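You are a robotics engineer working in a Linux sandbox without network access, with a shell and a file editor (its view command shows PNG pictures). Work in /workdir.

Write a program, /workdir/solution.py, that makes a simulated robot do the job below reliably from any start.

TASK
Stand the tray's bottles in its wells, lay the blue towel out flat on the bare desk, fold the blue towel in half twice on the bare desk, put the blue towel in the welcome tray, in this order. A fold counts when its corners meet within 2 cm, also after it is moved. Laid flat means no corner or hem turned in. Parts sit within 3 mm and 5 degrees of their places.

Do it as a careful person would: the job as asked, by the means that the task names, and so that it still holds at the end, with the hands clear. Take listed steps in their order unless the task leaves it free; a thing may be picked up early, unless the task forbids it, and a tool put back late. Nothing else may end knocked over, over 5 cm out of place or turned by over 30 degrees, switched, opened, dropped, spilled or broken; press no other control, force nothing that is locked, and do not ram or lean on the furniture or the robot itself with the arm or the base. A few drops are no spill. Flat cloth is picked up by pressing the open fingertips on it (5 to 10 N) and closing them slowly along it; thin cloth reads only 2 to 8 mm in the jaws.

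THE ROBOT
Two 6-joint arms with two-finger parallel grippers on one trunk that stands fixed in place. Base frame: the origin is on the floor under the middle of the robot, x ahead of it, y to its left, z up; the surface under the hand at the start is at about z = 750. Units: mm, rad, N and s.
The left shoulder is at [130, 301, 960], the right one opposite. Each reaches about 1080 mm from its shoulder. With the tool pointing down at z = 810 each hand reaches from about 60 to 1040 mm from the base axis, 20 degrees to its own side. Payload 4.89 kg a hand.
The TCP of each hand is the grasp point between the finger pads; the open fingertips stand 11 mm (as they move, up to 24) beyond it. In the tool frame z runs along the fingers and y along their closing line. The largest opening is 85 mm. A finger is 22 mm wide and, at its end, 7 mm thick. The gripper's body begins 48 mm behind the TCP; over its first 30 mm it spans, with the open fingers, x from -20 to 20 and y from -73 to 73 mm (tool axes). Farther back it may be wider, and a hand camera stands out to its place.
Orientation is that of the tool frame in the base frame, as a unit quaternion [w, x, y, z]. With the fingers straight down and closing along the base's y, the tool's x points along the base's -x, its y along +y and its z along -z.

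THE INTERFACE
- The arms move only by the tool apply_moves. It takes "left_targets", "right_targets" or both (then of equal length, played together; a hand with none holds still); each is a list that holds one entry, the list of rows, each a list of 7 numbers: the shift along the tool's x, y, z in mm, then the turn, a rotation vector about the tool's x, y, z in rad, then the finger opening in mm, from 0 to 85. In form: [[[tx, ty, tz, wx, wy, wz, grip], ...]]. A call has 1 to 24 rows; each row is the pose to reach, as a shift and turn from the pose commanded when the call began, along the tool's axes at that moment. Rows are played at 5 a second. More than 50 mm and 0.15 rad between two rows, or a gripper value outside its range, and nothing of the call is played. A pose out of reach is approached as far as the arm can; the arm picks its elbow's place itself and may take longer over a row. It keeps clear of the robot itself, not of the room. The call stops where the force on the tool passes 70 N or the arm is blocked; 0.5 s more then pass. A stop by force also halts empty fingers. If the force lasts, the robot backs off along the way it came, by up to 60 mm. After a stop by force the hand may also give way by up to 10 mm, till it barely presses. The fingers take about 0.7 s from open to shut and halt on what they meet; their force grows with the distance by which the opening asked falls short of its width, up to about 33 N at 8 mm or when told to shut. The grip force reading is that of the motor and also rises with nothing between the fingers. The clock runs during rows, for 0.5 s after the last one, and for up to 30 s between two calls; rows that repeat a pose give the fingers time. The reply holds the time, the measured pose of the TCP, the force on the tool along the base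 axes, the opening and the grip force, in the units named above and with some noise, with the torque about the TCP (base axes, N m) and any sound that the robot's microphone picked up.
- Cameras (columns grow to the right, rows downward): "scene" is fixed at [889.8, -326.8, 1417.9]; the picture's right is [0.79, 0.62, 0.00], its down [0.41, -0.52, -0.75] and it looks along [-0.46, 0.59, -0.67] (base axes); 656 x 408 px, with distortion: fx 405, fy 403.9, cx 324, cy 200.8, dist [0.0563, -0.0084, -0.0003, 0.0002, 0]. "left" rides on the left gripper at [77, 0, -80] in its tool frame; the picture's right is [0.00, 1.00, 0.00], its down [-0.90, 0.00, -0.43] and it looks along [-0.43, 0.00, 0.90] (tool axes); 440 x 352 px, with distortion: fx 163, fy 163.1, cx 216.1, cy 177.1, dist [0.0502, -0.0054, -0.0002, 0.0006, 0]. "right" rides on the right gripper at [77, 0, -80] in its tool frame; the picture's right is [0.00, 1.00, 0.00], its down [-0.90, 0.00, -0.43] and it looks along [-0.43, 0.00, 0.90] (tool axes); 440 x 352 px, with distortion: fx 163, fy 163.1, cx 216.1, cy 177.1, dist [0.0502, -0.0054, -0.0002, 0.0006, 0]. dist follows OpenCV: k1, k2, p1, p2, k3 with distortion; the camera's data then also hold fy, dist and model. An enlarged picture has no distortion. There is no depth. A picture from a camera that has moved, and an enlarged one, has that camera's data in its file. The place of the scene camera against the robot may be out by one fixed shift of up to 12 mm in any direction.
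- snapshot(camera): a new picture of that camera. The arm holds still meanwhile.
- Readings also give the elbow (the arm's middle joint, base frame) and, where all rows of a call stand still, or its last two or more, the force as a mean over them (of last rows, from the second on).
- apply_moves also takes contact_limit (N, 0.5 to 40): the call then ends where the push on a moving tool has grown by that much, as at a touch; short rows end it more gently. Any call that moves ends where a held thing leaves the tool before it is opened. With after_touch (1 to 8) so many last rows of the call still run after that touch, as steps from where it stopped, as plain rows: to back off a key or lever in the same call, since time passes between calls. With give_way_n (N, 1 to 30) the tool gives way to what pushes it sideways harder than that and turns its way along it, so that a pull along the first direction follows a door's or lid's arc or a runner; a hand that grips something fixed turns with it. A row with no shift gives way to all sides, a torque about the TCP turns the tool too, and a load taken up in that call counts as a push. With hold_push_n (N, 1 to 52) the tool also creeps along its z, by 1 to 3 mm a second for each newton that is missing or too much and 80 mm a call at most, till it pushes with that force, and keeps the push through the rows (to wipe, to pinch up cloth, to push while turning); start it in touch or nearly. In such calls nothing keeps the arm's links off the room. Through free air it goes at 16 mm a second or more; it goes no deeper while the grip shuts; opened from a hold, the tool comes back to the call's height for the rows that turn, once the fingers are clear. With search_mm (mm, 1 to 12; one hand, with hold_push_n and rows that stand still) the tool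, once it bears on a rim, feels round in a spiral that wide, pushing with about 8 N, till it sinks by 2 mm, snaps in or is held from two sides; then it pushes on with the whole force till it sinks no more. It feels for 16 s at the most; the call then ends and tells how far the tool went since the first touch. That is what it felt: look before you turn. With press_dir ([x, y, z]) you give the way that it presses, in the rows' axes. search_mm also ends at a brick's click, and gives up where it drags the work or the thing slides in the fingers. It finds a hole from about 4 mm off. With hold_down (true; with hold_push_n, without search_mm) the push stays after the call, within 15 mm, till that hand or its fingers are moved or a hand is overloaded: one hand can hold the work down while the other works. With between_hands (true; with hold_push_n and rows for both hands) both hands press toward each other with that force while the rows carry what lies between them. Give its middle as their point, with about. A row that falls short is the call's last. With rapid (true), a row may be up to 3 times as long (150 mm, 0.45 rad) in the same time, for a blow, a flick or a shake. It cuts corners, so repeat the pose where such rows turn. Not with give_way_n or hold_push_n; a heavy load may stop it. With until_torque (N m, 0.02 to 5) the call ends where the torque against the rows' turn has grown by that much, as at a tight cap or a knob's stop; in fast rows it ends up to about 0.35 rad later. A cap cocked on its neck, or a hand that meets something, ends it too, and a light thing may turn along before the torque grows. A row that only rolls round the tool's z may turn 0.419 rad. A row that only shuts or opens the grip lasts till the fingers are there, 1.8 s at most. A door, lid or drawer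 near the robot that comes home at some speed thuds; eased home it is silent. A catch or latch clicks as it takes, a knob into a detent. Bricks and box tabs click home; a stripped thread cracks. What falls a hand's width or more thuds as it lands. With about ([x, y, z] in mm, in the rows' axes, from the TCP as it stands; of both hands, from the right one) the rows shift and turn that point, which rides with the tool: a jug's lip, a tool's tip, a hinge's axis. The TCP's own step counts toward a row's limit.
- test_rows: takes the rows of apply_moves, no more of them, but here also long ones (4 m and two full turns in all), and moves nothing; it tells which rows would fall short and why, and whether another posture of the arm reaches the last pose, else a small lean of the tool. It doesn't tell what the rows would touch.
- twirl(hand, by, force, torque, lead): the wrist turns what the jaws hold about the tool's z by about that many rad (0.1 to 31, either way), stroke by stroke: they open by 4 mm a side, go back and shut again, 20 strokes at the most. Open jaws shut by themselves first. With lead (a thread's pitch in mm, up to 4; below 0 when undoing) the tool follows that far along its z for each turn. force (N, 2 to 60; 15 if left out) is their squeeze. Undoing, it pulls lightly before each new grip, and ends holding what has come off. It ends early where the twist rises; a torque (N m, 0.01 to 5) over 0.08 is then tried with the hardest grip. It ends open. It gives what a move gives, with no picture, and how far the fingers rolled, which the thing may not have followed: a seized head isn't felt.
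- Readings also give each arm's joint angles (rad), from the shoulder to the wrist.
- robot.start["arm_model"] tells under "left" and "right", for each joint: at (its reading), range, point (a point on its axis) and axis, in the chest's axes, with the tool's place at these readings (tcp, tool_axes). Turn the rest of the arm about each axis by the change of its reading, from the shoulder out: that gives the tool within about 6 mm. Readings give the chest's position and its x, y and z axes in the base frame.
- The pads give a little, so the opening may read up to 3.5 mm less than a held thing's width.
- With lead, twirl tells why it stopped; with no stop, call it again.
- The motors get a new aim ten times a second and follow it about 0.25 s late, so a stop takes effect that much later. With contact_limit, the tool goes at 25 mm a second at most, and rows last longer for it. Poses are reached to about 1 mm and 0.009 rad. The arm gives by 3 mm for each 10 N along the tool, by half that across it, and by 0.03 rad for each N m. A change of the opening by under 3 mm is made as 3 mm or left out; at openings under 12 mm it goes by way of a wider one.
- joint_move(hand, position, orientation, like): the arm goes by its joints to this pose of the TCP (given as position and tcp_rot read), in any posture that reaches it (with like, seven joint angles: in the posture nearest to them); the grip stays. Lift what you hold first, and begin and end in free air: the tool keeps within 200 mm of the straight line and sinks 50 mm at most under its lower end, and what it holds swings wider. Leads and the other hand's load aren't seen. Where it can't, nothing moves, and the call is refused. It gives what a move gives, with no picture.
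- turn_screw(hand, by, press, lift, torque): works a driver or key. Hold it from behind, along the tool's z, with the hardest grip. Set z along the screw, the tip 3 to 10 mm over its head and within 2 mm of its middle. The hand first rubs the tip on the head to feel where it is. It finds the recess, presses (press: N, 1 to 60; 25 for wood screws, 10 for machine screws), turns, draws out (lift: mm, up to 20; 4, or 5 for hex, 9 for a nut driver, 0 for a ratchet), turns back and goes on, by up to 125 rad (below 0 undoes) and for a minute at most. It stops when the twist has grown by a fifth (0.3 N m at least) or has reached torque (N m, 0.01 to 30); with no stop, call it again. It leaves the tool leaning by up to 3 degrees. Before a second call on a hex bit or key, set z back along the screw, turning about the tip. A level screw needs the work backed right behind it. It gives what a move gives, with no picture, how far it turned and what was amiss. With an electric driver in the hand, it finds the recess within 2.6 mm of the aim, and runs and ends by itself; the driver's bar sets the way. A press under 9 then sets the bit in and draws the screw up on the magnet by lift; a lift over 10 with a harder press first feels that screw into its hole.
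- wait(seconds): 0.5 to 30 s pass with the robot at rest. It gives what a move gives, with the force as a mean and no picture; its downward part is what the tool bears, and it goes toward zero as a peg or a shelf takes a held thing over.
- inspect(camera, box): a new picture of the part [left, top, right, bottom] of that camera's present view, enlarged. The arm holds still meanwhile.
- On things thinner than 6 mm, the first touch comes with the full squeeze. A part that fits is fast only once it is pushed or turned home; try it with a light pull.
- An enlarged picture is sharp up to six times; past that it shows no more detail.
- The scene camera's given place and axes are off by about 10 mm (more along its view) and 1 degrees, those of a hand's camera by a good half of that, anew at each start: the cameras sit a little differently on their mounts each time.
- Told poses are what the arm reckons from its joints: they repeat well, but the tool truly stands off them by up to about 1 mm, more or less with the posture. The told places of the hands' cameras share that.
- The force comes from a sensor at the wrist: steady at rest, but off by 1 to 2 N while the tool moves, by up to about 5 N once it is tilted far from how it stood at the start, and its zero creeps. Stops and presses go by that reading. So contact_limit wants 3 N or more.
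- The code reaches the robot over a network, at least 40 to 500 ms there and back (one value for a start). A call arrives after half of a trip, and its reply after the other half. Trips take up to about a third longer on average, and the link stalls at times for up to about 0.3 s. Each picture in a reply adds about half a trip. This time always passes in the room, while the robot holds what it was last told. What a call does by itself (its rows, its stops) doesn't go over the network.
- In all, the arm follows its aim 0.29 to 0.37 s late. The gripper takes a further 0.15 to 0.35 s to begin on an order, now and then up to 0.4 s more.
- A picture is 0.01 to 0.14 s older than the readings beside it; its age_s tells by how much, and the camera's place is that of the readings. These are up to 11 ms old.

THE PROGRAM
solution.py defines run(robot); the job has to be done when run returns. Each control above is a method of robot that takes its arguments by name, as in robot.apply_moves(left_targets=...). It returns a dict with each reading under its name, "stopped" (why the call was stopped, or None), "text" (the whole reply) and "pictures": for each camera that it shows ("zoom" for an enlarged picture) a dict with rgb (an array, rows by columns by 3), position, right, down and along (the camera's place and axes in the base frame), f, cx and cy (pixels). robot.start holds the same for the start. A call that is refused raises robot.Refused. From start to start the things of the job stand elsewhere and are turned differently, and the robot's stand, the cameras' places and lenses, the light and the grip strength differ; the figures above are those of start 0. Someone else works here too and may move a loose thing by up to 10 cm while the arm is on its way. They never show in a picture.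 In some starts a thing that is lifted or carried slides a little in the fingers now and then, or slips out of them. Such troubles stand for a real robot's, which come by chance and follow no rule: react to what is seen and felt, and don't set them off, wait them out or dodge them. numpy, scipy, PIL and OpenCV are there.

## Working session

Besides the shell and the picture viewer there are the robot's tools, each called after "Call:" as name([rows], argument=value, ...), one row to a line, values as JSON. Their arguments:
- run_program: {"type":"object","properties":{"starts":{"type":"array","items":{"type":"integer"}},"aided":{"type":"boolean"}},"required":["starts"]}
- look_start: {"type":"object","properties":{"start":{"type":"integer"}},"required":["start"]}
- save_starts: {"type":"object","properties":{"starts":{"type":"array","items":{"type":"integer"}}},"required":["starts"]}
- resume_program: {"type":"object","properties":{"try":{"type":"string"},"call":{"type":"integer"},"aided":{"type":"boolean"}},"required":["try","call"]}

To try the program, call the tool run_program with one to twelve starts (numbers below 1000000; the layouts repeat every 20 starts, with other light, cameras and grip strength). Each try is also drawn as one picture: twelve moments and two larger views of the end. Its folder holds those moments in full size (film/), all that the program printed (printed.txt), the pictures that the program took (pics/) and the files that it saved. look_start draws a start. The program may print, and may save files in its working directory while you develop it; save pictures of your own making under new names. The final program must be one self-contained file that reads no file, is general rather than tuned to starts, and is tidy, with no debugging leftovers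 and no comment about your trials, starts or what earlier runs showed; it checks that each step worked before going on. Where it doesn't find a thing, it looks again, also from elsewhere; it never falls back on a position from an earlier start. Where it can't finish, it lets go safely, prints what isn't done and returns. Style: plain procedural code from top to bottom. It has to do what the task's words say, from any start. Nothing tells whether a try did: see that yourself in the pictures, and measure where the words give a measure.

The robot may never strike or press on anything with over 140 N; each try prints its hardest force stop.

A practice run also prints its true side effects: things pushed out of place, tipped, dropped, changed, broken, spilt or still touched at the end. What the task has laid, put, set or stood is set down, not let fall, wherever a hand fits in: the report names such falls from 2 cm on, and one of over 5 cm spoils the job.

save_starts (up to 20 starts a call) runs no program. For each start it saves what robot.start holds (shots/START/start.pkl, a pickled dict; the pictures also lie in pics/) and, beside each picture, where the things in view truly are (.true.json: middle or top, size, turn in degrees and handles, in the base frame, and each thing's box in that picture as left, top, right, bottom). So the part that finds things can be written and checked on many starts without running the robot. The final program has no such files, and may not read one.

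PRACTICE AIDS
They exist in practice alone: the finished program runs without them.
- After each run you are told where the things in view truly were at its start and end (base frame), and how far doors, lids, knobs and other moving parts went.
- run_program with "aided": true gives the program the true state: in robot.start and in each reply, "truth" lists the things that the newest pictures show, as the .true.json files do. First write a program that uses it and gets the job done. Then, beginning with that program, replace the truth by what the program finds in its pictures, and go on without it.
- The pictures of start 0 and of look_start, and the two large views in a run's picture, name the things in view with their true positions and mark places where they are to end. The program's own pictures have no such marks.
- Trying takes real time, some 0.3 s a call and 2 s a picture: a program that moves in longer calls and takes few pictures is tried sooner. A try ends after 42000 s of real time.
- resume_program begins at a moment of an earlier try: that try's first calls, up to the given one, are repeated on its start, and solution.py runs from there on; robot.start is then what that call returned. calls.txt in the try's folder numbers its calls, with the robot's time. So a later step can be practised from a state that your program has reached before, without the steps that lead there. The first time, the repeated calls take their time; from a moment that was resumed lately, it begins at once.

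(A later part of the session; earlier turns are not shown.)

```bash
cd /workdir; cat src/b_see.py src/c_tray.py src/d_bottles.py
```

```text
# ---------------------------------------------------------------- seeing

def corrected(pic, fix):
    """The picture with its camera turned by fix[:3] / 200 and shifted by fix[3:], in the camera's own axes."""
    axes = np.c_[pic["right"], pic["down"], pic["along"]]
    right, downward, along = (axes @ turned(fix[:3] / 200)).T
    return dict(pic, position=pic["position"] + axes @ fix[3:], right=right, down=downward, along=along)


def picture(h, box):
    pic = corrected(read(world["robot"].inspect(camera=h, box=[float(b) for b in box]))["pictures"]["zoom"], hand[h]["fix"])
    dev_keep(h, pic)  # dev
    return pic


def look_at(h, target, distance, half_width, yaw=0.0, lean=0.26):
    """Takes a picture of the target from about that distance, clear of the fingers."""
    R = down(yaw, lean, yaw + np.pi)
    p = target - R @ (CAMERA + distance * unit([-0.26, 0, 0.966]))
    for _ in range(30):
        if not reaches(h, p, R):
            p = p + at(10 * unit(ARM_BASE[h] + [450, 0] - p[:2]), 0)
    travel({h: [rise(h, min(p[2], 900)), (p, R, 85)]}, rest=1)
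    return picture(h, [216 - half_width, 150 - 0.8 * half_width, 216 + half_width, 150 + 0.8 * half_width])


def project(pic, points):
    d = np.asarray(points, float) - pic["position"]
    depth = d @ pic["along"]
    return np.stack([pic["cx"] + pic["f"] * (d @ pic["right"]) / depth, pic["cy"] + pic["f"] * (d @ pic["down"]) / depth], -1)


def on_level(pic, pixels, z):
    """Where the rays of these pixels meet the level z, as x and y."""
    uv = (np.asarray(pixels, float) - [pic["cx"], pic["cy"]]) / pic["f"]
    ray = pic["along"] + uv[..., :1] * pic["right"] + uv[..., 1:] * pic["down"]
    return pic["position"][:2] + ray[..., :2] * (z - pic["position"][2]) / np.minimum(ray[..., 2:], -0.05)


def in_view(pic, points, margin=0):
    uv = project(pic, points)
    return np.all((uv >= margin) & (uv <= np.array(pic["rgb"].shape[1::-1]) - 1 - margin), axis=-1)


def sample(pic, image, points):
    uv = project(pic, points)
    return map_coordinates(image, [uv[..., 1], uv[..., 0]], order=1, mode="nearest")


def channels(pic, blur=0.7):
    return cv2.split(cv2.GaussianBlur(pic["rgb"].astype(np.float32), (0, 0), blur))


def level_grid(pic, z, step):
    """A grid of points on the level z over all that the picture shows; its rows run along x."""
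    h, w = pic["rgb"].shape[:2]
    seen = np.clip(on_level(pic, [[0, 0], [w, 0], [0, h], [w, h]], z), pic["position"][:2] - 560, pic["position"][:2] + 560)
    xs, ys = (np.arange(low, high, step) for low, high in zip(seen.min(0), seen.max(0)))
    return at(np.stack(np.meshgrid(xs, ys, indexing="ij"), -1), z)


def towel_mask(pic):
    r, g, b = channels(pic, 0.8)
    return ((b - r > 0.08 * (b + r + 10)) & (b > g) & (b > 25)).astype(np.uint8)


def well_middle(pic, image, middle):
    """Refines the middle of a well from the steps in brightness along rays."""
    rays = toward(np.linspace(0, 2 * np.pi, 48, endpoint=False)).T
    radii = WELL_RADIUS + np.arange(-3.5, 4, 0.2)
    for _ in range(3):
        values = sample(pic, image, at(middle + rays[:, None] * radii[:, None], WELL_MOUTH))
        edge = radii[gaussian_filter1d(values, 3, axis=1, order=1, mode="nearest").argmax(1)]
        fit = least_squares(lambda v: edge - v[2] - rays @ v[:2], [0, 0, WELL_RADIUS], loss="soft_l1", f_scale=0.4)
        middle = middle + fit.x[:2]
    return middle


def empty_wells(pic):
    """The middles of all that looks like an empty well, the clearest first."""
    step = 1.5
    image = np.log(channels(pic, 0.4)[0] + 8)
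    grid = level_grid(pic, WELL_MOUTH, step)
    top = cv2.GaussianBlur(sample(pic, image, grid), (0, 0), 0.8)
    steps = []
    for ray in toward(np.linspace(0, 2 * np.pi, 16, endpoint=False)).T:
        inside, outside = (np.roll(top, -np.round(ray * (WELL_RADIUS + d) / step).astype(int), (0, 1)) for d in (-3, 4.5))
        steps.append(outside - inside)
    score = np.sort(steps, axis=0)[1:6].mean(0) * cv2.erode(in_view(pic, grid).astype(np.uint8), np.ones((21, 21)))
    peaks = (score > 0.12) & (score == cv2.dilate(score, np.ones((21, 21))))
    return [well_middle(pic, image, p[:2]) for p in grid[peaks][np.argsort(-score[peaks])[:8]]]


def row_of_three(points):
    """The three of the points that stand as the wells do, from near to far, or None."""
    for trio in combinations(points, 3):
        a, b, c = max(([trio[i], trio[i - 1], trio[i - 2]] for i in range(3)), key=lambda t: norm(t[0] - t[2]))
        if abs(norm(c - a) - 2 * WELL_PITCH) < 9 and norm(a + c - 2 * b) < 9:
            return np.array([a, b, c] if a[0] < c[0] else [c, b, a])
    return None


def bottle_masks(pic):
    """The pixels of the bottles' green glass, and those that are as black as their caps."""
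    r, g, b = channels(pic)
    green = (g > 1.25 * r + 2) & (g > 1.03 * b)
    bright = np.median(r)
    black = ~green & (r - b < 0.1 * (r + b) + 2) & (b - r < 0.14 * (r + b) + 3) & (r < bright)
    return green, black


def caps(pic):
    """The pixels of the middles of the black patches that border on green glass."""
    green, black = bottle_masks(pic)
    black = cv2.morphologyEx(black.astype(np.uint8), cv2.MORPH_OPEN, np.ones((3, 3)))
    count, labels, stats, middles = cv2.connectedComponentsWithStats(black)
    found = []
    for i in range(1, count):
        pixels_per_mm = pic["f"] / norm(at(on_level(pic, middles[i], TRAY_RIM + 30), TRAY_RIM + 30) - pic["position"])
        if 150 < stats[i, cv2.CC_STAT_AREA] / pixels_per_mm ** 2 < 1400:
            size = 2 * int(4 * pixels_per_mm) + 3
            if np.sum(green & (cv2.dilate((labels == i).astype(np.uint8), np.ones((size, size))) > 0)) > 25 * pixels_per_mm ** 2:
                found.append(middles[i])
    return found


# ---------------------------------------------------------------- the tray and the desk

def overview(h, xy):
    travel({h: [rise(h, 900), (at(xy, 1120), down(0, 0.15), 85)]}, rest=1)
    return picture(h, [65, 5, 375, 253])


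def standing_bottles(pic):
    return [on_level(pic, cap, TRAY_FLOOR + BOTTLE_HEIGHT - CAP_DEPTH) for cap in caps(pic)]


def wells_in(pic):
    """The row of wells, whether they are empty or hold a bottle."""
    return row_of_three(empty_wells(pic) + standing_bottles(pic))


def search_wells():
    for xy in ((590, 30), (590, 240), (590, -170), (500, 130), (680, 130), (500, -80), (680, -80)):
        pic = overview("right", xy)
        wells = wells_in(pic)
        if wells is not None:
            return wells
    raise Trouble("the tray's wells were not found")


def calibrate():
    """Finds how each hand camera sits on its mount, from pictures of the wells taken from several sides."""
    for _ in range(3):
        wells, views = search_wells(), []
        for h in ("right", "left"):
            for yaw, lean, distance in ((0, 0.26, 350), (-1.3, 0.26, 250), (0, 0.45, 260), (0, 0, 240), (1.3, 0.26, 250)):
                try:
                    pic = look_at(h, at(wells[1], TRAY_RIM), distance, 90, yaw, lean)
                except Trouble:
                    continue
                row = row_of_three(empty_wells(pic))
                if row is not None:
                    views.append((h, pic, project(pic, at(row, WELL_MOUTH))))
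            travel({h: parking(h)})

        def misfit(v):
            fixes = {"left": v[:6], "right": v[6:12]}
            gaps = [2 * (on_level(corrected(pic, fixes[h]), pixels, WELL_MOUTH + v[12]).ravel() - v[13:]) for h, pic, pixels in views]
            return np.concatenate(gaps + [v[:12] / 4, 2 * v[12:13]])

        if all(sum(view[0] == h for view in views) >= 3 for h in HANDS):
            fit = least_squares(misfit, np.r_[np.zeros(13), wells.ravel()], loss="soft_l1")
            log("calibrate", len(views), str(fit.x[:13].round(1).tolist()), np.abs(fit.fun[:-13]).max().round(1))  # dev
            if np.abs(fit.fun[:-13]).max() < 6:
                hand["left"]["fix"], hand["right"]["fix"] = fit.x[:6], fit.x[6:12]
                return fit.x[13:].reshape(3, 2)
    raise Trouble("the pictures of the wells do not agree")


def note_tray(wells, axis):
    """Notes where the tray stands; axis points roughly from its wells to its middle."""
    square = across(unit(wells[2] - wells[0]))
    axis = square * np.sign(square @ axis)
    middle = wells.mean(0) + WELLS_FROM_MIDDLE * axis
    reach = np.abs(np.c_[axis, across(axis)]) @ TRAY_HALF
    world["tray"] = {"wells": wells, "axis": axis, "middle": middle, "low": middle - reach, "high": middle + reach}
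    world["tray_end"] = middle[1] + reach[1]


def find_tray(wells):
    """Notes the tray; its compartment lies on the side of the wells where the bottles are."""
    pic = look_at("right", at(wells[1], TRAY_RIM), 380, 140)
    offsets = on_level(pic, np.argwhere(bottle_masks(pic)[0])[:, ::-1], TRAY_RIM) - wells[1]
    axis = across(unit(wells[2] - wells[0]))
    near = (np.abs(offsets @ across(axis)) < 120) & (np.abs(offsets @ axis) < 320)
    if not near.any():
        raise Trouble("no bottles were seen in the tray")
    note_tray(wells, axis * np.median(offsets[near] @ axis))


def desk_edge(pic, axis, span, stretch):
    """The coordinate, within span along this base axis, of the clearest straight edge that runs over the stretch."""
    ours, others = np.arange(*span, 1.0), np.arange(*stretch, 5.0)
    grid = np.stack(np.meshgrid(ours, others, indexing="ij"), -1)
    grid = at(grid[..., ::-1] if axis else grid, DESK)
    red, green, blue = (np.log(sample(pic, c, grid) + 8) for c in channels(pic))
    steps = [gaussian_filter1d(layer, 3, axis=0, order=1, mode="nearest") for layer in (green - blue, (red + green) / 4)]
    strength = np.abs(np.median(np.sum(steps, axis=0) * in_view(pic, grid, 3), axis=1))
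    return ours[strength.argmax()] if strength.max() > 0.012 else None


def find_desk():
    """Notes the desk's front edge and its end at the wall."""
    low, high = world["tray"]["low"], world["tray"]["high"]
    for y in (400, 300, 480):
        pic = overview("left", (low[0] + 190, high[1] + y))
        front = desk_edge(pic, 0, (low[0] - 130, low[0] + 20), (high[1] + 30, high[1] + 480))
        wall = desk_edge(pic, 1, (high[1] + 440, high[1] + 800), (low[0] + 20, low[0] + 300))
        if front and wall:
            world.update(front=front, wall=wall, behind=(high[0] + 10, high[1] - 30))
            return
    raise Trouble("the desk's edges were not found")


# ---------------------------------------------------------------- the bottles

def look_at_tray():
    """Notes where the tray is now; gives its empty wells and the bottles that are not in a well."""
    for attempt in range(4):
        axis = world["tray"]["axis"]
        if attempt:
            note_tray(search_wells(), axis)
        pic = look_at("right", at(world["tray"]["middle"] - 15 * axis, 840), 280 + 30 * attempt, 105 + 12 * attempt)
        wells = wells_in(pic)
        if wells is not None:
            note_tray(wells, axis)
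            bottles = standing_bottles(pic)
            empty = [well for well in wells if all(norm(well - bottle) > 10 for bottle in bottles)]
            loose = [bottle for bottle in bottles if norm(wells - bottle).min() > 10]
            log("tray", rel(wells[1]), "loose", rel(loose) if loose else "", "empty", len(empty), tray_truth(wells, bottles))  # dev
            if len(loose) >= len(empty) or loose and attempt > 1:
                return empty, loose
    raise Trouble("a bottle or the tray was not found")


def lying_bottle(pic, cap):
    """The middle of the bottle with this cap and the way from its foot to its cap, if it lies on its side."""
    green, level = bottle_masks(pic)[0].astype(float), TRAY_FLOOR + 22
    top = on_level(pic, cap, level)
    ways = toward(np.linspace(0, 2 * np.pi, 180, endpoint=False)).T

    def greenness(distances):
        patch = np.array(list(product(distances, np.linspace(-12, 12, 9))))
        points = top - patch[:, :1] * ways[:, None] + patch[:, 1:] * across(ways)[:, None]
        return sample(pic, green, at(points, level)).mean(1)

    score = greenness([60, 65, 70]) * (greenness([14, 17]) > 0.4) * (greenness([32, 42]) < 0.3)
    if score.max() < 0.5:
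        return None
    way = unit(ways[score > 0.8 * score.max()].sum(0))
    return top - 35 * way, way


def open_and_rise():
    """Opens the right hand a little and draws it back along its fingers."""
    p, R = hand["right"]["p"], hand["right"]["R"]
    move("right", grip=46, rest=3)
    travel({"right": [(p - 70 * R[:, 2], None, None)]}, speed=100)
    travel({"right": [rise("right", 900)]})


def grip_bottle():
    """Shuts the right hand; it opens again unless it then holds something as wide as a bottle."""
    move("right", grip=0, rest=2)
    log("grip", hands())  # dev
    if abs(hand["right"]["opening"] - BOTTLE_WIDTH) > 4:
        raise Trouble("the jaws missed the bottle")


def take_standing(pic, bottle, others):
    """Grips a standing bottle, with the fingers as far from the other bottles and the towel as they can be."""
    cloth = towel_mask(pic).astype(float)

    def room(yaw):
        fingers = bottle + np.linspace(-60, 60, 13)[:, None] * across(toward(yaw))
        walls = np.abs((fingers[3:-3] - compartment()) @ tray_axes()) - COMPARTMENT_HALF
        gap = min([norm(fingers - other).min() for other in others] + [45])
        return gap - 30 * sample(pic, cloth, at(fingers[3:-3], 790)).max() - 10 * (walls.max() > -5) - 4 * abs(yaw)

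    yaw = max(np.linspace(-1.4, 1.2, 14), key=room)
    travel({"right": [(at(bottle, 900), down(yaw), 52), (at(bottle, 880), None, None)]}, rest=1)
    if all(norm(seen - bottle) > 11 for seen in standing_bottles(picture("right", [150, 130, 290, 242]))):
        raise Trouble("the bottle is no longer where it was")
    if touch_down("right", TRAY_FLOOR + BOTTLE_GRIP) and hand["right"]["p"][2] > TRAY_FLOOR + BOTTLE_GRIP + 6:
        raise Trouble("a finger met something beside the bottle")
    grip_bottle()


def take_lying(middle, R):
    """Grips a lying bottle; one that lies against the tray's wall is first rolled off it."""
    tips = at(middle, TRAY_FLOOR + 2) + [0, 0, 11 * np.hypot(*R[:2, 2])] - 12 * R[:, 2] + 11 * R[2, 2] * -UP
    travel({"right": [rise("right", 900), (at(tips, 900), R, 46), (tips + 45 * UP, None, None)]})
    for _ in range(3):
        touch_down("right", tips[2] - 9)
        if hand["right"]["p"][2] < tips[2] + 6:
            break
        inward = R[:, 1] * np.sign(R[:2, 1] @ (compartment() - middle))
        move("right", hand["right"]["p"] + 3 * UP + 9 * inward, speed=25)
    move("right", hand["right"]["p"] + 2 * UP)
    grip_bottle()


def free_spots(others):
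    """Places in the compartment, those with the most room first."""
    spots = [compartment() + tray_axes() @ offset for offset in product((-55, -25, 0, 25, 55), (-45, 0, 45))]
    return sorted(spots, key=lambda s: norm(s - compartment()) / 4 - min([norm(s - other) for other in others] + [110]))


def set_down_at(spot, R):
    """Lifts the held bottle over the rim, turns it and lowers it till it touches."""
    travel({"right": [(at(hand["right"]["p"], 855), None, None), (at(spot, 855), R, None)]}, speed=120)
    touch_down("right", TRAY_FLOOR + 15)
    open_and_rise()


def stand_up(middle, way, others):
    """Takes a lying bottle aslant and stands it; where it lies awkwardly, lays it handier first."""
    slant = down(heading(way), 0.85, heading(-way))
    grip = at(middle + 6 * way, TRAY_FLOOR + 25)
    if reaches("right", grip + 120 * UP, slant) and clears(grip, slant, others) and abs(heading(way) + 0.5) < 1.6:
        for spot, yaw in product(free_spots(others), (0, -0.5, 0.5, -1)):
            R, p = down(yaw, np.pi / 2 - 0.85, yaw), at(spot, TRAY_FLOOR + 48)
            if reaches("right", p, R) and clears(p + 4 * UP, R, others):
                take_lying(grip[:2], slant)
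                return set_down_at(spot, R)
    handy = heading(world["tray"]["axis"] * -np.sign(world["tray"]["axis"][1]))
    turn = wrap(handy - heading(way))
    yaw = min((wrap(heading(way), np.pi) + k * np.pi for k in (-1, 0, 1)), key=lambda y: abs(y + turn / 2 + 0.3))
    take_lying(middle, down(np.clip(yaw, -2, 1.6)))
    set_down_at(free_spots(others)[0], down(np.clip(yaw + turn, -2, 1.6)))


def held_well(pic):
    """Whether the bottle's foot shows where it should under the jaws."""
    depths = np.arange(10, 100.0)
    front = hand["right"]["p"] + at([BOTTLE_WIDTH / 2, 0], depths) @ hand["right"]["R"].T
    green = depths[sample(pic, bottle_masks(pic)[0].astype(float), front) > 0.5]
    log("held", green.max() if len(green) else None, held_truth())  # dev
    return len(green) > 0 and abs(green.max() + 1 - BOTTLE_GRIP) < 10 and hand["right"]["opening"] > BOTTLE_WIDTH - 2


def carry_to(well, others):
    """Brings the held bottle beside the well and looks at both; gives the well's middle, or None if either has shifted."""
    axis = world["tray"]["axis"]
    start, beside = hand["right"]["p"][:2], well + 56 * axis
    crowded = any(norm(np.linspace(start, beside, 20) - other).min() < 62 for other in others)
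    z = TRAY_FLOOR + BOTTLE_GRIP + (100 if crowded else 55)
    R = down(wrap(heading(axis) - np.pi / 2, np.pi))
    travel({"right": [(at(start, z), None, None), (at(beside, z), R, None)]}, speed=120, rest=1)
    pic = picture("right", [116, 105, 316, 265])
    seen = [w for w in empty_wells(pic) if norm(w - well) < 12]
    log("well seen", [(w - well).round(1) for w in seen], hands())  # dev
    return seen[0] if held_well(pic) and seen else None


def seat_bottle(well):
    """Lowers the held bottle into the well, letting the well's mouth guide it; False if it stays outside."""
    over, seated = TRAY_RIM + BOTTLE_GRIP + 14, TRAY_RIM + tip_length(BOTTLE_WIDTH) + 2
    for miss in ([0, 0], [3.5, 0], [-3.5, 0], [0, 3.5], [0, -3.5]):
        travel({"right": [rise("right", over), (at(well + miss, max(over, hand["right"]["p"][2])), None, None)]}, speed=80, rest=1)
        if touch_down("right", seated):
            route({"right": [(None, None, None)]}, rest=12, hold_push_n=6, give_way_n=1)
        log("seat", hands(), held_truth())  # dev
        if hand["right"]["opening"] < BOTTLE_WIDTH - 2:
            return False
        if hand["right"]["p"][2] < seated + 5:
            move("right", at(hand["right"]["p"], seated + 1))
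            return True
    return False


def put_bottle_back(others):
    """Stands the held bottle in the compartment, wherever the tray is now."""
    travel({"right": [rise("right", 880)]}, speed=120)
    if hand["right"]["opening"] > 10:
        wells = wells_in(overview("left", world["tray"]["middle"] + [40, 290]))
        travel({"left": parking("left")})
        if wells is not None:
            note_tray(wells, world["tray"]["axis"])
        spot = min(free_spots(others)[:4], key=lambda s: norm(s - hand["right"]["p"][:2]))
        move("right", at(spot, 880), speed=120)
        touch_down("right", TRAY_FLOOR + 35)


def stand_bottles():
    """Stands the bottles in the wells, the far well first, till a picture shows a cap over each well."""
    for _ in range(30):
        empty, loose = look_at_tray()
        if not empty:
            return
        loose.sort(key=lambda b: (b - empty[-1]) @ world["tray"]["axis"])
        pic = look_at("right", at(loose[0], 830), 190, 95)
        cap = min(caps(pic), key=lambda c: norm(on_level(pic, c, 830) - loose[0]), default=None)
        if cap is None:
            continue
        try:
            lying = lying_bottle(pic, cap)
            if lying:
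                log("lying", rel(lying[0]), lying[1].round(2))  # dev
                stand_up(*lying, loose[1:])
                continue
            take_standing(pic, on_level(pic, cap, TRAY_FLOOR + BOTTLE_HEIGHT - CAP_DEPTH), loose[1:])
            well = carry_to(empty[-1], loose[1:])
            if well is None or not seat_bottle(well):
                put_bottle_back(loose[1:])
        except Trouble as trouble:
            log("trouble", trouble)  # dev
        open_and_rise()
    raise Trouble("not every well holds a bottle")
```

```bash
cd /workdir; for s in 0 11; do echo "##### $s"; sed -n '/=== flat/,$p' runs/018_start$s/log.txt | cut -c1-220; done
```

```text
##### 0
149 === flat 82
151 survey 33 open 0.29 top 827 [[215,243,753],[276,126,753],[197,89,753],[108,289,753]]
151 rect [126. 213. 171. 177.] [0, 0, 1, 0] 33.0
151 holds ['tips 251', 'tips 285', 'tips 217'] stalls 0
151 spread tips 251 [[197,116],[120,303]]
156 still [0. 0.]
169 pinch l[120,303,784]o=6.4 r[198,106,800]o=41.6
182 pinch l[120,303,784]o=6.4 r[199,106,783]o=2.9
196 taut 218 l[90,365,1090]o=4.5 r[89,46,1090]o=2.9 open 0.15 top 1089 [[108,392,797],[129,7,863],[82,34,1062],[72,372,1056]]
216 survey 104 open 0.89 top 780 [[22,395,753],[95,6,753],[281,32,778],[312,423,753]]
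216 rect [395. 226. 371. 292.] [1, 1, 0, 1] 103.9
216 holds ['edge True 395', 'edge False 379', 'edge True 292', 'tips 395'] stalls 0
216 spread edge True 395 [[48,384],[118,25]]
221 still [0. 0.]
230 pinch l[48,384,781]o=4.0 r[118,26,798]o=36.0
238 pinch l[48,384,782]o=4.0 r[119,26,780]o=4.0
243 taut 365 l[90,410,1090]o=4.0 r[91,44,1090]o=4.0 open 0.15 top 1082 [[88,428,1061],[89,44,1049],[114,35,817],[106,418,816]]
262 survey 113 open 0.96 top 760 [[327,422,754],[340,46,753],[47,26,753],[35,422,760]]
262 rect [399. 291. 378. 294.] [1, 1, 0, 1] 113.5
262 holds ['edge True 399', 'edge True 380', 'edge True 294', 'edge True 295'] stalls 0
262 spread edge True 399 [[57,409],[72,41]]
266 still [0. 0.]
281 pinch l[58,409,780]o=5.1 r[72,41,798]o=35.5
288 pinch l[58,409,781]o=5.1 r[72,41,779]o=4.0
293 taut 368 l[90,413,1090]o=5.1 r[89,45,1090]o=4.0 open 0.14 top 1082 [[107,426,811],[104,31,818],[89,40,1048],[78,427,1052]]
312 survey 115 open 0.99 top 758 [[30,427,753],[46,28,755],[339,42,753],[327,427,753]]
312 rect [400. 293. 387. 297.] [1, 1, 0, 1] 115.3
312 holds ['edge True 400', 'edge False 390', 'edge True 297', 'edge False 294'] stalls 1
312 spread edge True 400 [[54,412],[70,43]]
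317 still [0. 0.]
326 pinch l[55,412,781]o=4.0 r[71,42,798]o=36.5
333 pinch l[55,412,781]o=4.0 r[70,43,780]o=4.0
338 taut 370 l[89,415,1090]o=4.0 r[89,45,1090]o=4.0 open 0.13 top 1084 [[87,431,1060],[88,45,1049],[116,36,819],[98,426,812]]
357 survey 100 open 0.84 top 774 [[266,430,770],[275,41,760],[51,24,753],[32,422,758]]
357 rect [399. 255. 396. 261.] [1, 1, 0, 0] 99.8
357 holds ['edge True 399', 'edge False 262', 'edge False 256', 'tips 399'] stalls 2
357 spread edge True 399 [[56,409],[77,41]]
362 still [0. 0.]
376 pinch l[57,410,781]o=4.8 r[77,41,798]o=36.5
384 pinch l[57,409,782]o=4.8 r[77,41,779]o=4.0
389 taut 369 l[89,414,1090]o=4.8 r[90,45,1090]o=4.0 open 0.14 top 1082 [[102,427,812],[112,34,820],[92,42,1048],[77,428,1052]]
408 survey 115 open 0.98 top 758 [[33,427,753],[47,30,755],[340,42,753],[328,425,753]]
408 rect [400. 292. 385. 296.] [1, 1, 0, 1] 114.8
408 holds ['edge True 400', 'edge False 388', 'edge True 296', 'edge False 293'] stalls 3
408 spread edge False 388 [[304,413],[303,55]]
413 trouble a hand fell short l[294,387,878]o=35.5 r[247,-2,880]o=36.8
426 survey 115 open 0.98 top 758 [[33,427,753],[47,30,755],[340,42,753],[328,425,753]]
426 rect [400. 292. 385. 296.] [1, 1, 0, 1] 114.9
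426 holds ['edge True 400', 'edge False 388', 'edge True 296', 'edge False 293'] stalls 0
426 spread edge True 400 [[56,414],[72,44]]
430 still [0. 0.]
440 pinch l[56,414,781]o=4.0 r[72,45,798]o=36.0
447 pinch l[56,414,781]o=4.0 r[71,45,780]o=4.0
452 taut 368 l[90,413,1090]o=4.0 r[89,44,1091]o=4.0 open 0.13 top 1084 [[88,428,1061],[88,43,1049],[119,32,820],[100,423,812]]
471 survey 111 open 0.95 top 781 [[325,427,755],[277,48,766],[47,25,753],[32,423,759]]
471 rect [399. 261. 391. 295.] [1, 1, 0, 1] 111.4
471 holds ['edge True 399', 'edge False 390', 'edge True 295', 'edge False 264'] stalls 1
471 spread edge True 399 [[56,409],[73,41]]
476 still [0. 0.]
486 pinch l[56,409,781]o=4.0 r[73,41,798]o=36.0
493 pinch l[56,410,781]o=4.0 r[73,42,779]o=3.5
498 taut 368 l[90,413,1090]o=4.0 r[89,44,1091]o=3.5 open 0.14 top 1081 [[103,429,812],[105,36,819],[92,44,1050],[79,423,1055]]
517 survey 115 open 0.99 top 758 [[32,429,753],[47,33,755],[340,48,753],[325,429,753]]
517 rect [399. 294. 384. 294.] [1, 1, 1, 0] 114.9
517 holds ['edge True 399', 'edge False 388', 'edge True 294', 'edge False 295'] stalls 2
517 spread edge True 399 [[55,416],[72,47]]
522 still [0. 0.]
531 pinch l[55,415,781]o=4.0 r[73,47,798]o=36.5
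543 pinch l[55,415,781]o=4.0 r[73,46,780]o=5.6
548 taut 368 l[90,413,1090]o=4.0 r[90,44,1090]o=5.6 open 0.13 top 1082 [[88,428,1062],[88,43,1049],[117,35,816],[96,424,812]]
568 survey 115 open 0.99 top 759 [[325,426,755],[338,45,753],[43,27,753],[34,424,759]]
568 rect [398. 294. 386. 295.] [1, 1, 1, 1] 114.7
568 rect [398. 294. 386. 295.] [1, 1, 1, 1] 114.7
568 === fold1 237
572 still [0. 0.]
581 pinch l[176,408,781]o=4.0 r[189,48,800]o=36.0
593 pinch l[176,408,782]o=4.0 r[189,48,781]o=5.6
614 survey 59 open 0.49 top 782 [[111,431,753],[117,34,753],[108,32,758],[102,427,761]] PAIRS 13
614 rect [402. 149. 402. 138.] [0, 0, 1, 1] 58.8
614 === fold2 254
614 rect [402. 149. 402. 138.] [0, 0, 1, 1] 58.8
617 still [0. 0.]
626 pinch l[170,235,785]o=8.3 r[19,-279,1041]o=84.8
641 survey 33 open 0.28 top 784 [[106,331,760],[77,316,759],[61,295,753],[96,332,770]] SPREAD 58
641 rect [191. 150. 187. 164.] [0, 1, 0, 1] 32.6
641 === tray 267
641 rect [191. 150. 187. 164.] [0, 1, 0, 1] 32.6
644 still [0. 0.]
653 fold gripped l[167,142,788]o=8.8 r[19,-279,1041]o=84.8 open 0.27 top 786 [[106,331,760],[77,316,759],[61,295,753],[96,332,770]] SPREAD 58
670 trouble a hand fell short l[157,-227,807]o=40.3 r[19,-279,1041]o=84.8
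670 end
##### 11
158 === flat 93
161 survey 32 open 0.31 top 820 [[180,258,753],[246,151,754],[174,90,762],[65,292,753]]
161 rect [187. 162. 208. 143.] [1, 0, 0, 0] 31.7
161 holds ['tips 249', 'tips 296', 'tips 245', 'tips 230'] stalls 0
161 spread tips 249 [[158,129],[68,312]]
165 still [26.  0.]
175 pinch l[66,318,783]o=4.8 r[158,129,797]o=42.4
187 pinch l[66,318,784]o=4.8 r[158,129,780]o=6.4
202 taut 209 l[90,363,1090]o=4.8 r[90,47,1090]o=6.0 open 0.13 top 1082 [[94,396,800],[149,31,841],[72,29,1062],[73,367,1057]]
221 survey 112 open 0.96 top 763 [[26,405,753],[65,9,753],[349,38,758],[319,416,753]]
221 rect [398. 286. 384. 292.] [1, 1, 0, 1] 112.2
221 holds ['edge True 398', 'edge False 385', 'edge True 292', 'edge False 287'] stalls 0
221 spread edge True 398 [[50,391],[87,25]]
226 still [0. 0.]
238 pinch l[50,391,781]o=4.8 r[87,25,798]o=36.0
245 pinch l[50,392,782]o=4.8 r[87,25,780]o=4.0
250 taut 368 l[90,413,1090]o=4.8 r[90,46,1091]o=3.6 open 0.13 top 1082 [[88,429,1062],[88,41,1050],[90,30,816],[98,425,813]]
269 survey 115 open 0.98 top 759 [[328,425,756],[338,44,754],[43,29,753],[34,427,759]]
269 rect [401. 296. 385. 297.] [1, 1, 1, 1] 114.8
269 holds ['edge True 401', 'edge True 385', 'edge True 297', 'edge True 296'] stalls 1
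269 spread edge True 401 [[55,414],[66,43]]
273 still [0. 0.]
286 pinch l[55,413,781]o=3.2 r[67,43,798]o=36.0
304 pinch l[55,413,781]o=3.2 r[67,44,779]o=4.8
309 taut 370 l[90,415,1089]o=3.2 r[90,44,1090]o=4.8 open 0.14 top 1080 [[98,421,798],[110,25,814],[91,42,1049],[77,420,1052]]
328 survey 110 open 0.93 top 784 [[19,417,753],[43,20,754],[263,44,766],[309,430,758]]
328 rect [401. 251. 398. 293.] [1, 1, 0, 1] 109.9
328 holds ['edge True 401', 'edge False 395', 'edge True 293', 'edge False 253'] stalls 2
328 spread edge True 401 [[41,406],[66,35]]
332 still [0. 0.]
346 pinch l[40,405,782]o=3.6 r[65,36,798]o=36.4
358 pinch l[40,405,782]o=3.6 r[66,36,779]o=4.8
363 taut 371 l[90,416,1090]o=3.6 r[90,45,1090]o=4.8 open 0.15 top 1080 [[89,430,1060],[85,40,1050],[111,34,814],[126,425,816]]
382 survey 113 open 0.96 top 780 [[329,423,755],[271,45,773],[35,32,753],[36,431,753]]
382 rect [391. 296. 399. 267.] [0, 1, 1, 1] 112.6
382 holds ['edge True 399', 'edge False 391', 'edge True 296', 'edge False 268'] stalls 3
382 spread edge False 391 [[304,412],[270,52]]
386 still [0. 0.]
400 pinch l[304,412,781]o=5.6 r[269,52,798]o=36.4
413 pinch l[304,412,782]o=5.6 r[269,52,781]o=6.4
422 taut 362 l[91,421,1090]o=5.2 r[90,46,1090]o=6.4 open 0.12 top 1084 [[101,433,1056],[92,37,1079],[113,11,853],[102,404,813]]
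441 survey 114 open 0.97 top 764 [[322,423,754],[345,38,755],[69,6,753],[27,403,753]]
441 rect [401. 277. 391. 296.] [1, 1, 0, 1] 113.5
441 holds ['edge True 401', 'edge False 392', 'edge True 296', 'edge False 278'] stalls 4
441 spread edge True 296 [[306,401],[42,381]]
446 trouble a move was refused: row 1 steps farther than a row can; nothing moved l[286,355,906]o=36.0 r[57,179,908]o=36.0
457 survey 114 open 0.97 top 764 [[322,423,754],[345,38,755],[69,6,753],[27,403,753]]
457 rect [402. 277. 390. 296.] [1, 1, 0, 1] 113.6
457 holds ['edge True 402', 'edge False 393', 'edge True 296', 'edge False 279'] stalls 0
457 spread edge True 402 [[50,391],[92,21]]
462 still [0. 0.]
476 pinch l[51,391,782]o=2.4 r[92,21,798]o=36.4
489 pinch l[51,391,782]o=2.4 r[92,22,780]o=5.2
494 taut 372 l[90,417,1090]o=2.4 r[90,45,1090]o=5.2 open 0.14 top 1079 [[88,424,798],[102,29,816],[91,46,1050],[76,423,1053]]
514 survey 114 open 0.97 top 762 [[21,422,753],[44,26,757],[337,49,753],[314,431,754]]
514 rect [400. 294. 387. 293.] [1, 1, 1, 1] 114.1
514 rect [400. 294. 387. 293.] [1, 1, 1, 1] 114.1
514 === fold1 214
518 still [0. 0.]
531 pinch l[164,410,781]o=5.2 r[186,54,799]o=36.4
539 pinch l[164,410,781]o=5.2 r[186,54,780]o=4.0
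558 survey 58 open 0.5 top 781 [[101,422,756],[113,29,762],[121,27,753],[109,425,753]] PAIRS 12
558 rect [401. 139. 397. 150.] [1, 1, 0, 1] 58.3
558 === fold2 231
558 rect [401. 139. 397. 150.] [1, 1, 0, 1] 58.3
561 still [0. 0.]
571 pinch l[171,231,785]o=9.6 r[122,-280,1040]o=85.2
586 survey 29 open 0.26 top 791 [[86,324,759],[110,306,753],[121,301,753],[100,333,771]] SPREAD 42
586 rect [178. 152. 192. 142.] [0, 0, 0, 1] 29.3
586 === tray 244
586 rect [178. 152. 192. 142.] [0, 0, 0, 1] 29.3
589 still [6. 0.]
598 fold gripped l[160,147,788]o=7.2 r[122,-280,1040]o=85.2 open 0.25 top 794 [[85,324,759],[110,306,753],[121,301,753],[100,333,772]] SPREAD 43
610 trouble a hand fell short l[161,-172,835]o=6.0 r[122,-280,1040]o=85.2
610 end
```

```bash
cd /workdir; for s in 17 6; do echo "##### $s"; sed -n '/=== flat/,$p' runs/018_start$s/log.txt | grep -v " still \| rect " | cut -c1-190; done
```

```text
##### 17
143 === flat 85
146 survey 34 open 0.29 top 822 [[184,179,753],[255,69,753],[181,11,755],[75,218,753]]
146 holds ['tips 259', 'tips 285'] stalls 0
146 spread tips 259 [[181,37],[91,227]]
162 pinch l[91,227,785]o=7.2 r[179,31,799]o=41.6
174 pinch l[91,227,785]o=7.2 r[179,31,780]o=6.0
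187 taut 216 l[89,362,1090]o=6.8 r[89,47,1090]o=2.8 open 0.15 top 1100 [[83,379,811],[125,12,875],[94,38,1059],[77,363,1050]]
206 survey 95 open 0.82 top 778 [[40,392,753],[113,5,753],[280,39,759],[325,415,756]]
206 holds ['edge True 392', 'edge False 287', 'edge False 226', 'tips 392'] stalls 0
206 spread edge True 392 [[66,379],[135,24]]
220 pinch l[65,379,780]o=4.4 r[135,21,799]o=36.4
227 pinch l[65,379,781]o=4.4 r[135,21,779]o=4.0
232 taut 373 l[90,418,1090]o=4.4 r[89,46,1090]o=4.0 open 0.12 top 1084 [[82,435,1051],[93,46,1049],[114,36,820],[86,428,816]]
251 survey 113 open 0.99 top 762 [[333,432,753],[346,50,755],[53,32,753],[39,428,754]]
251 holds ['edge True 395', 'edge True 384', 'edge True 293', 'edge True 292'] stalls 0
251 spread edge True 395 [[62,412],[77,47]]
264 pinch l[62,411,780]o=4.0 r[78,45,798]o=36.0
271 pinch l[62,411,780]o=4.0 r[78,45,778]o=4.0
276 taut 375 l[90,420,1090]o=4.0 r[90,45,1090]o=4.0 open 0.1 top 1085 [[81,432,810],[106,35,821],[88,45,1053],[81,437,1051]]
295 survey 115 open 1.0 top 758 [[32,430,753],[53,31,753],[347,49,753],[329,438,753]]
295 holds ['edge True 397', 'edge True 390', 'edge True 294', 'edge True 294'] stalls 1
295 spread edge True 397 [[57,413],[77,47]]
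307 pinch l[56,412,780]o=4.0 r[77,45,800]o=36.0
315 pinch l[56,412,780]o=4.0 r[77,45,778]o=4.0
322 taut 376 l[90,424,1090]o=4.0 r[89,45,1090]o=4.0 open 0.08 top 1085 [[88,442,1063],[89,50,1050],[109,40,820],[96,434,811]]
342 survey 101 open 0.86 top 778 [[264,443,764],[275,52,759],[59,30,753],[30,428,756]]
342 holds ['edge True 398', 'edge False 262', 'edge False 251', 'tips 398'] stalls 2
342 spread edge True 398 [[55,412],[83,46]]
355 pinch l[55,412,780]o=3.6 r[84,44,798]o=36.4
363 pinch l[55,412,781]o=3.6 r[83,44,778]o=3.6
371 taut 376 l[90,425,1090]o=3.6 r[89,45,1090]o=3.6 open 0.1 top 1083 [[99,438,811],[106,43,820],[94,51,1050],[80,444,1051]]
390 survey 110 open 0.93 top 784 [[32,432,753],[57,36,755],[274,61,759],[326,446,753]]
390 holds ['edge True 397', 'edge False 338', 'edge True 293', 'edge False 243'] stalls 3
390 shift [-29. -46.] False
406 pinch l[76,60,781]o=6.4 r[17,-280,1039]o=85.2
414 survey 109 open 0.93 top 784 [[28,419,753],[15,29,759],[228,39,759],[320,418,753]]
414 holds ['edge False 391', 'edge True 291', 'edge False 221', 'tips 391'] stalls 4
414 spread tips 391 [[35,45],[45,399]]
427 pinch l[46,400,780]o=4.0 r[35,45,797]o=42.4
440 pinch l[45,400,781]o=4.0 r[35,45,780]o=4.4
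447 taut 362 l[90,410,1090]o=4.0 r[90,45,1089]o=4.4 open 0.1 top 1086 [[88,430,1065],[86,47,1050],[104,24,821],[97,417,798]]
466 survey 115 open 1.0 top 760 [[321,430,758],[353,44,753],[63,15,753],[26,410,757]]
466 holds ['edge True 397', 'edge True 388', 'edge True 295', 'edge True 292'] stalls 5
466 spread edge True 292 [[76,39],[337,64]]
471 trouble a move was refused: row 1 steps farther than a row can; nothing moved l[310,104,906]o=36.0 r[59,-48,900]o=36.4
482 survey 115 open 1.0 top 760 [[321,430,758],[353,44,753],[63,15,753],[26,410,757]]
482 holds ['edge True 397', 'edge True 387', 'edge True 295', 'edge True 291'] stalls 0
482 spread edge True 397 [[51,396],[86,31]]
494 pinch l[52,396,780]o=4.0 r[87,29,798]o=35.6
501 pinch l[52,396,781]o=4.0 r[86,28,778]o=4.0
506 taut 369 l[90,414,1090]o=4.0 r[89,45,1090]o=4.0 open 0.14 top 1085 [[93,428,812],[120,34,825],[96,47,1050],[81,430,1051]]
525 survey 114 open 0.98 top 758 [[33,426,753],[56,28,758],[346,47,753],[329,429,753]]
525 holds ['edge True 397', 'edge True 385', 'edge True 294', 'edge True 292'] stalls 1
525 spread edge True 397 [[58,409],[79,43]]
539 pinch l[58,408,780]o=4.4 r[79,41,799]o=36.4
551 pinch l[58,408,780]o=4.4 r[79,41,779]o=4.8
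559 taut 376 l[90,425,1090]o=4.4 r[90,46,1090]o=4.8 open 0.07 top 1084 [[88,444,1063],[87,51,1052],[107,41,819],[95,436,811]]
578 survey 113 open 0.98 top 779 [[330,440,757],[277,57,770],[51,36,753],[34,433,757]]
578 holds ['edge True 398', 'edge True 393', 'edge True 296', 'edge True 260'] stalls 2
578 spread edge True 398 [[58,418],[76,50]]
591 pinch l[58,417,780]o=4.0 r[76,49,798]o=35.6
598 pinch l[58,417,780]o=4.0 r[76,48,779]o=4.0
605 taut 377 l[90,425,1089]o=4.0 r[90,46,1090]o=3.6 open 0.11 top 1084 [[104,435,811],[116,39,822],[91,51,1050],[80,442,1051]]
624 survey 115 open 0.99 top 758 [[30,431,753],[56,33,756],[346,53,753],[326,442,753]]
624 holds ['edge True 398', 'edge False 392', 'edge True 291', 'edge False 294'] stalls 3
624 shift [-35. -38.] False
640 pinch l[75,55,781]o=4.4 r[18,-279,1040]o=85.2
648 survey 115 open 1.0 top 761 [[27,424,753],[13,34,754],[302,25,753],[321,420,753]]
648 holds ['edge False 390', 'edge False 397', 'edge False 291', 'edge False 293'] stalls 4
648 spread edge False 291 [[289,48],[29,66]]
663 pinch l[288,49,781]o=7.6 r[27,66,799]o=36.0
671 pinch l[288,48,781]o=7.6 r[27,66,781]o=4.0
676 trouble a move was refused: row 1 steps farther than a row can; nothing moved l[282,130,939]o=4.4 r[35,56,937]o=4.0
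678 STOP stopped in row 7 (left hand): the held thing left the tool; the commanded pose is now the measured one l[282,130,1083]o=0.0 r[-15,-40,993]o=4.0
686 survey None open 0.35 top 68 [[-38,161,35],[176,85,47],[-61,150,30],[-165,-33,3]]
688 survey None open 0.35 top 68 [[-38,161,35],[176,85,47],[-61,150,30],[-165,-33,3]]
691 survey None open 0.35 top 68 [[-38,161,35],[176,85,47],[-61,150,30],[-165,-33,3]]
694 survey None open 0.35 top 68 [[-38,161,35],[176,85,47],[-61,150,30],[-165,-33,3]]
698 survey None open 0.35 top 68 [[-38,161,35],[176,85,47],[-61,150,30],[-165,-33,3]]
701 survey None open 0.35 top 68 [[-38,161,35],[176,85,47],[-61,150,30],[-165,-33,3]]
701 trouble the towel was not found l[230,0,1149]o=84.8 r[-95,-183,994]o=50.0
701 end
##### 6
140 === flat 85
142 survey 33 open 0.29 top 824 [[230,234,753],[301,124,753],[237,69,758],[121,271,754]]
142 holds ['tips 256', 'tips 281'] stalls 0
142 shift [-63.  11.] False
154 pinch l[142,275,781]o=8.1 r[-33,-279,1041]o=85.1
162 survey 38 open 0.33 top 822 [[224,236,753],[301,127,753],[238,76,768],[81,277,753]]
162 holds ['tips 286', 'tips 306', 'tips 241'] stalls 0
162 shift [-38.   1.] True
173 pinch l[96,287,784]o=8.9 r[-33,-279,1041]o=85.1
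193 survey 49 open 0.43 top 796 [[172,316,753],[121,68,766],[70,178,762],[127,446,756]]
193 holds [] stalls 0
193 shift [  4. -69.] True
208 pinch l[121,97,780]o=6.3 r[-33,-279,1041]o=85.1
227 survey 56 open 0.49 top 783 [[105,156,753],[143,479,753],[229,338,753],[158,37,756]]
227 holds ['tips 398', 'tips 459', 'tips 374', 'tips 412'] stalls 0
227 spread tips 398 [[78,102],[148,451]]
244 pinch l[148,451,781]o=4.4 r[76,95,800]o=42.5
256 pinch l[148,451,781]o=4.4 r[76,95,781]o=6.3
260 taut 373 l[90,418,1090]o=4.4 r[89,45,1090]o=5.9 open 0.15 top 1078 [[90,73,969],[82,438,1053],[116,360,817],[72,5,928]]
268 STOP stopped in row 14 (right hand): the arm was blocked (forearm on something outside); the commanded pose is now the measured one l[270,418,796]o=4.4 r[270,44,800]o=5.5
268 trouble stopped in row 14 (right hand): the arm was blocked (forearm on something outside); the commanded pose is now the measured one l[270,418,796]o=4.4 r[270,44,800]o=5.5
279 survey 82 open 0.72 top 774 [[197,77,765],[275,444,767],[41,356,753],[166,-3,754]]
279 holds ['edge False 379', 'edge False 266', 'tips 375', 'tips 420'] stalls 0
279 spread edge False 379 [[71,348],[192,20]]
293 pinch l[71,348,780]o=4.4 r[194,9,800]o=35.9
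301 pinch l[71,348,780]o=4.4 r[193,9,781]o=4.1
309 taut 359 l[90,419,1090]o=4.4 r[89,46,1090]o=4.1 open 0.1 top 1079 [[104,38,814],[99,433,812],[83,434,1053],[88,35,1052]]
317 STOP stopped in row 14 (right hand): the arm was blocked (forearm on something outside); the commanded pose is now the measured one l[272,421,796]o=4.4 r[271,49,801]o=4.1
317 trouble stopped in row 14 (right hand): the arm was blocked (forearm on something outside); the commanded pose is now the measured one l[272,421,796]o=4.4 r[271,49,801]o=4.1
333 survey 78 open 0.69 top 786 [[175,-2,771],[58,355,753],[259,438,759],[201,62,758]]
333 holds ['edge True 384', 'edge False 247', 'tips 384', 'tips 413'] stalls 0
333 shift [-62. -21.] True
345 pinch l[276,414,784]o=7.0 r[-34,-280,1039]o=84.7
367 survey 52 open 0.45 top 785 [[156,89,774],[156,342,753],[130,463,772],[135,81,775]]
367 holds ['tips 394', 'tips 329', 'tips 374', 'tips 416'] stalls 1
367 spread tips 394 [[154,94],[148,449]]
383 pinch l[148,448,782]o=6.3 r[154,81,800]o=42.5
392 pinch l[148,448,782]o=6.3 r[154,81,782]o=4.4
399 taut 375 l[90,424,1090]o=6.3 r[89,45,1089]o=4.1 open 0.21 top 1099 [[93,20,1070],[131,346,886],[90,441,1097],[87,55,1099]]
407 STOP stopped in row 14 (right hand): the arm was blocked (forearm on something outside); the commanded pose is now the measured one l[272,426,797]o=6.3 r[270,45,798]o=4.1
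407 trouble stopped in row 14 (right hand): the arm was blocked (forearm on something outside); the commanded pose is now the measured one l[272,426,797]o=6.3 r[270,45,798]o=4.1
418 survey 56 open 0.49 top 788 [[307,29,758],[83,339,753],[261,440,788],[278,50,788]]
418 holds ['edge True 323', 'tips 323', 'tips 428', 'tips 378'] stalls 0
418 spread edge True 323 [[112,331],[207,54]]
431 pinch l[112,332,781]o=4.4 r[205,42,800]o=36.3
437 pinch l[112,332,781]o=4.4 r[204,42,781]o=8.5
448 taut 310 l[91,434,1091]o=4.1 r[90,45,1090]o=8.1 open 0.15 top 1081 [[119,73,995],[79,447,1055],[109,384,825],[73,26,934]]
456 STOP stopped in row 14 (right hand): the arm was blocked (forearm on something outside); the commanded pose is now the measured one l[270,434,796]o=4.1 r[268,46,797]o=8.1
456 trouble stopped in row 14 (right hand): the arm was blocked (forearm on something outside); the commanded pose is now the measured one l[270,434,796]o=4.1 r[268,46,797]o=8.1
468 survey 86 open 0.76 top 783 [[241,77,753],[322,449,753],[43,376,753],[183,4,753]]
468 holds ['edge True 391', 'edge False 411', 'edge True 285', 'tips 391'] stalls 0
468 spread edge True 391 [[73,368],[202,30]]
481 pinch l[73,367,780]o=4.4 r[204,18,800]o=35.9
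492 pinch l[73,367,780]o=4.4 r[204,18,780]o=4.8
499 taut 378 l[91,424,1091]o=4.4 r[90,45,1090]o=4.8 open 0.1 top 1079 [[69,49,814],[99,443,815],[84,438,1055],[90,39,1052]]
507 STOP stopped in row 14 (right hand): the arm was blocked (forearm on something outside); the commanded pose is now the measured one l[271,424,794]o=4.4 r[270,45,798]o=4.8
507 trouble stopped in row 14 (right hand): the arm was blocked (forearm on something outside); the commanded pose is now the measured one l[271,424,794]o=4.4 r[270,45,798]o=4.8
519 survey 113 open 1.0 top 759 [[49,33,759],[32,431,753],[328,438,753],[342,48,753]]
519 holds ['edge True 393', 'edge True 389', 'edge True 292', 'edge True 290'] stalls 0
519 spread edge True 393 [[58,414],[75,51]]
532 pinch l[59,414,780]o=4.4 r[75,46,799]o=35.5
538 pinch l[59,414,781]o=4.4 r[75,46,780]o=4.4
546 taut 376 l[89,424,1091]o=4.4 r[90,46,1090]o=4.1 open 0.09 top 1081 [[90,44,1051],[82,440,1052],[102,437,813],[103,41,817]]
553 STOP stopped in row 14 (right hand): the arm was blocked (forearm on something outside); the commanded pose is now the measured one l[270,424,798]o=4.4 r[270,46,799]o=4.1
553 trouble stopped in row 14 (right hand): the arm was blocked (forearm on something outside); the commanded pose is now the measured one l[270,424,798]o=4.4 r[270,46,799]o=4.1
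565 survey 98 open 0.85 top 783 [[272,44,761],[261,437,760],[36,430,753],[57,32,755]]
565 holds ['edge True 394', 'edge False 248', 'edge False 250', 'tips 394'] stalls 0
565 spread edge True 394 [[64,413],[82,49]]
578 pinch l[63,413,780]o=4.4 r[83,44,799]o=36.3
591 pinch l[63,413,781]o=4.4 r[83,45,780]o=4.4
598 taut 376 l[90,423,1090]o=4.4 r[89,46,1090]o=4.4 open 0.09 top 1084 [[100,40,818],[103,436,812],[80,440,1056],[91,47,1049]]
606 STOP stopped in row 14 (right hand): the arm was blocked (forearm on something outside); the commanded pose is now the measured one l[271,425,796]o=4.4 r[269,47,798]o=4.1
606 trouble stopped in row 14 (right hand): the arm was blocked (forearm on something outside); the commanded pose is now the measured one l[271,425,796]o=4.4 r[269,47,798]o=4.1
617 survey 113 open 1.0 top 758 [[59,30,758],[35,427,753],[331,442,753],[354,53,753]]
617 holds ['edge True 393', 'edge True 387', 'edge True 292', 'edge True 290'] stalls 0
617 spread edge True 393 [[62,411],[85,49]]
631 pinch l[62,411,780]o=4.4 r[85,43,799]o=36.3
638 pinch l[62,411,780]o=4.4 r[85,43,780]o=4.4
646 taut 376 l[90,423,1090]o=4.4 r[90,45,1090]o=4.1 open 0.1 top 1081 [[89,44,1052],[82,438,1052],[103,436,812],[95,41,816]]
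654 STOP stopped in row 14 (right hand): the arm was blocked (forearm on something outside); the commanded pose is now the measured one l[271,421,797]o=4.4 r[270,45,798]o=4.1
654 trouble stopped in row 14 (right hand): the arm was blocked (forearm on something outside); the commanded pose is now the measured one l[271,421,797]o=4.4 r[270,45,798]o=4.1
665 survey 97 open 0.84 top 783 [[276,45,758],[260,435,760],[37,429,754],[56,31,755]]
665 holds ['edge True 394', 'edge False 247', 'edge False 239', 'tips 394'] stalls 0
665 spread edge True 394 [[64,413],[81,49]]
678 pinch l[64,412,780]o=4.4 r[81,44,799]o=36.3
686 pinch l[64,412,780]o=4.4 r[81,44,779]o=4.4
691 taut 375 l[90,420,1090]o=4.4 r[91,46,1089]o=4.4 open 0.11 top 1084 [[97,37,819],[120,432,814],[83,438,1054],[93,46,1048]]
699 STOP stopped in row 14 (right hand): the arm was blocked (forearm on something outside); the commanded pose is now the measured one l[271,421,796]o=4.4 r[271,47,798]o=4.4
699 trouble stopped in row 14 (right hand): the arm was blocked (forearm on something outside); the commanded pose is now the measured one l[271,421,796]o=4.4 r[271,47,798]o=4.4
710 survey 97 open 0.85 top 781 [[61,25,757],[32,422,753],[262,438,760],[280,47,758]]
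710 holds ['edge True 393', 'edge False 255', 'edge False 240', 'tips 393'] stalls 0
710 spread edge True 393 [[60,406],[87,44]]
723 pinch l[60,406,780]o=4.4 r[87,39,800]o=36.6
730 pinch l[60,406,780]o=4.4 r[87,39,780]o=4.4
735 taut 375 l[89,420,1090]o=4.4 r[90,44,1091]o=4.4 open 0.1 top 1083 [[90,44,1053],[82,438,1051],[87,434,812],[79,39,821]]
742 STOP stopped in row 14 (right hand): the arm was blocked (forearm on something outside); the commanded pose is now the measured one l[271,419,795]o=4.4 r[269,45,799]o=4.1
742 trouble stopped in row 14 (right hand): the arm was blocked (forearm on something outside); the commanded pose is now the measured one l[271,419,795]o=4.4 r[269,45,799]o=4.1
754 survey 97 open 0.85 top 782 [[270,44,761],[262,436,759],[34,428,753],[56,30,755]]
754 holds ['edge True 394', 'edge False 249', 'edge False 249', 'tips 394'] stalls 0
754 spread edge True 394 [[61,412],[81,48]]
768 pinch l[60,411,780]o=4.4 r[82,43,800]o=35.9
774 pinch l[60,411,780]o=4.4 r[82,42,779]o=4.4
782 taut 376 l[90,423,1090]o=4.4 r[91,46,1090]o=4.4 open 0.1 top 1083 [[104,40,817],[107,436,812],[81,440,1056],[93,47,1049]]
790 STOP stopped in row 14 (right hand): the arm was blocked (forearm on something outside); the commanded pose is now the measured one l[271,424,796]o=4.4 r[270,46,798]o=4.1
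790 trouble stopped in row 14 (right hand): the arm was blocked (forearm on something outside); the commanded pose is now the measured one l[271,424,796]o=4.4 r[270,46,798]o=4.1
801 survey 99 open 0.87 top 773 [[61,28,758],[34,426,753],[270,439,773],[275,44,759]]
801 holds ['edge True 394', 'edge False 263', 'edge False 248', 'tips 394'] stalls 0
801 spread edge True 394 [[62,410],[86,47]]
813 pinch l[61,410,780]o=4.4 r[86,42,799]o=35.9
819 pinch l[61,410,780]o=4.4 r[86,41,780]o=4.4
827 taut 375 l[90,423,1090]o=4.4 r[89,46,1090]o=4.1 open 0.1 top 1081 [[89,44,1052],[84,439,1051],[101,436,812],[110,39,818]]
834 STOP stopped in row 14 (right hand): the arm was blocked (forearm on something outside); the commanded pose is now the measured one l[271,425,797]o=4.4 r[270,47,797]o=4.1
834 trouble stopped in row 14 (right hand): the arm was blocked (forearm on something outside); the commanded pose is now the measured one l[271,425,797]o=4.4 r[270,47,797]o=4.1
842 trouble the towel does not lie flat l[270,425,930]o=50.3 r[-34,-280,1038]o=84.7
842 end
```

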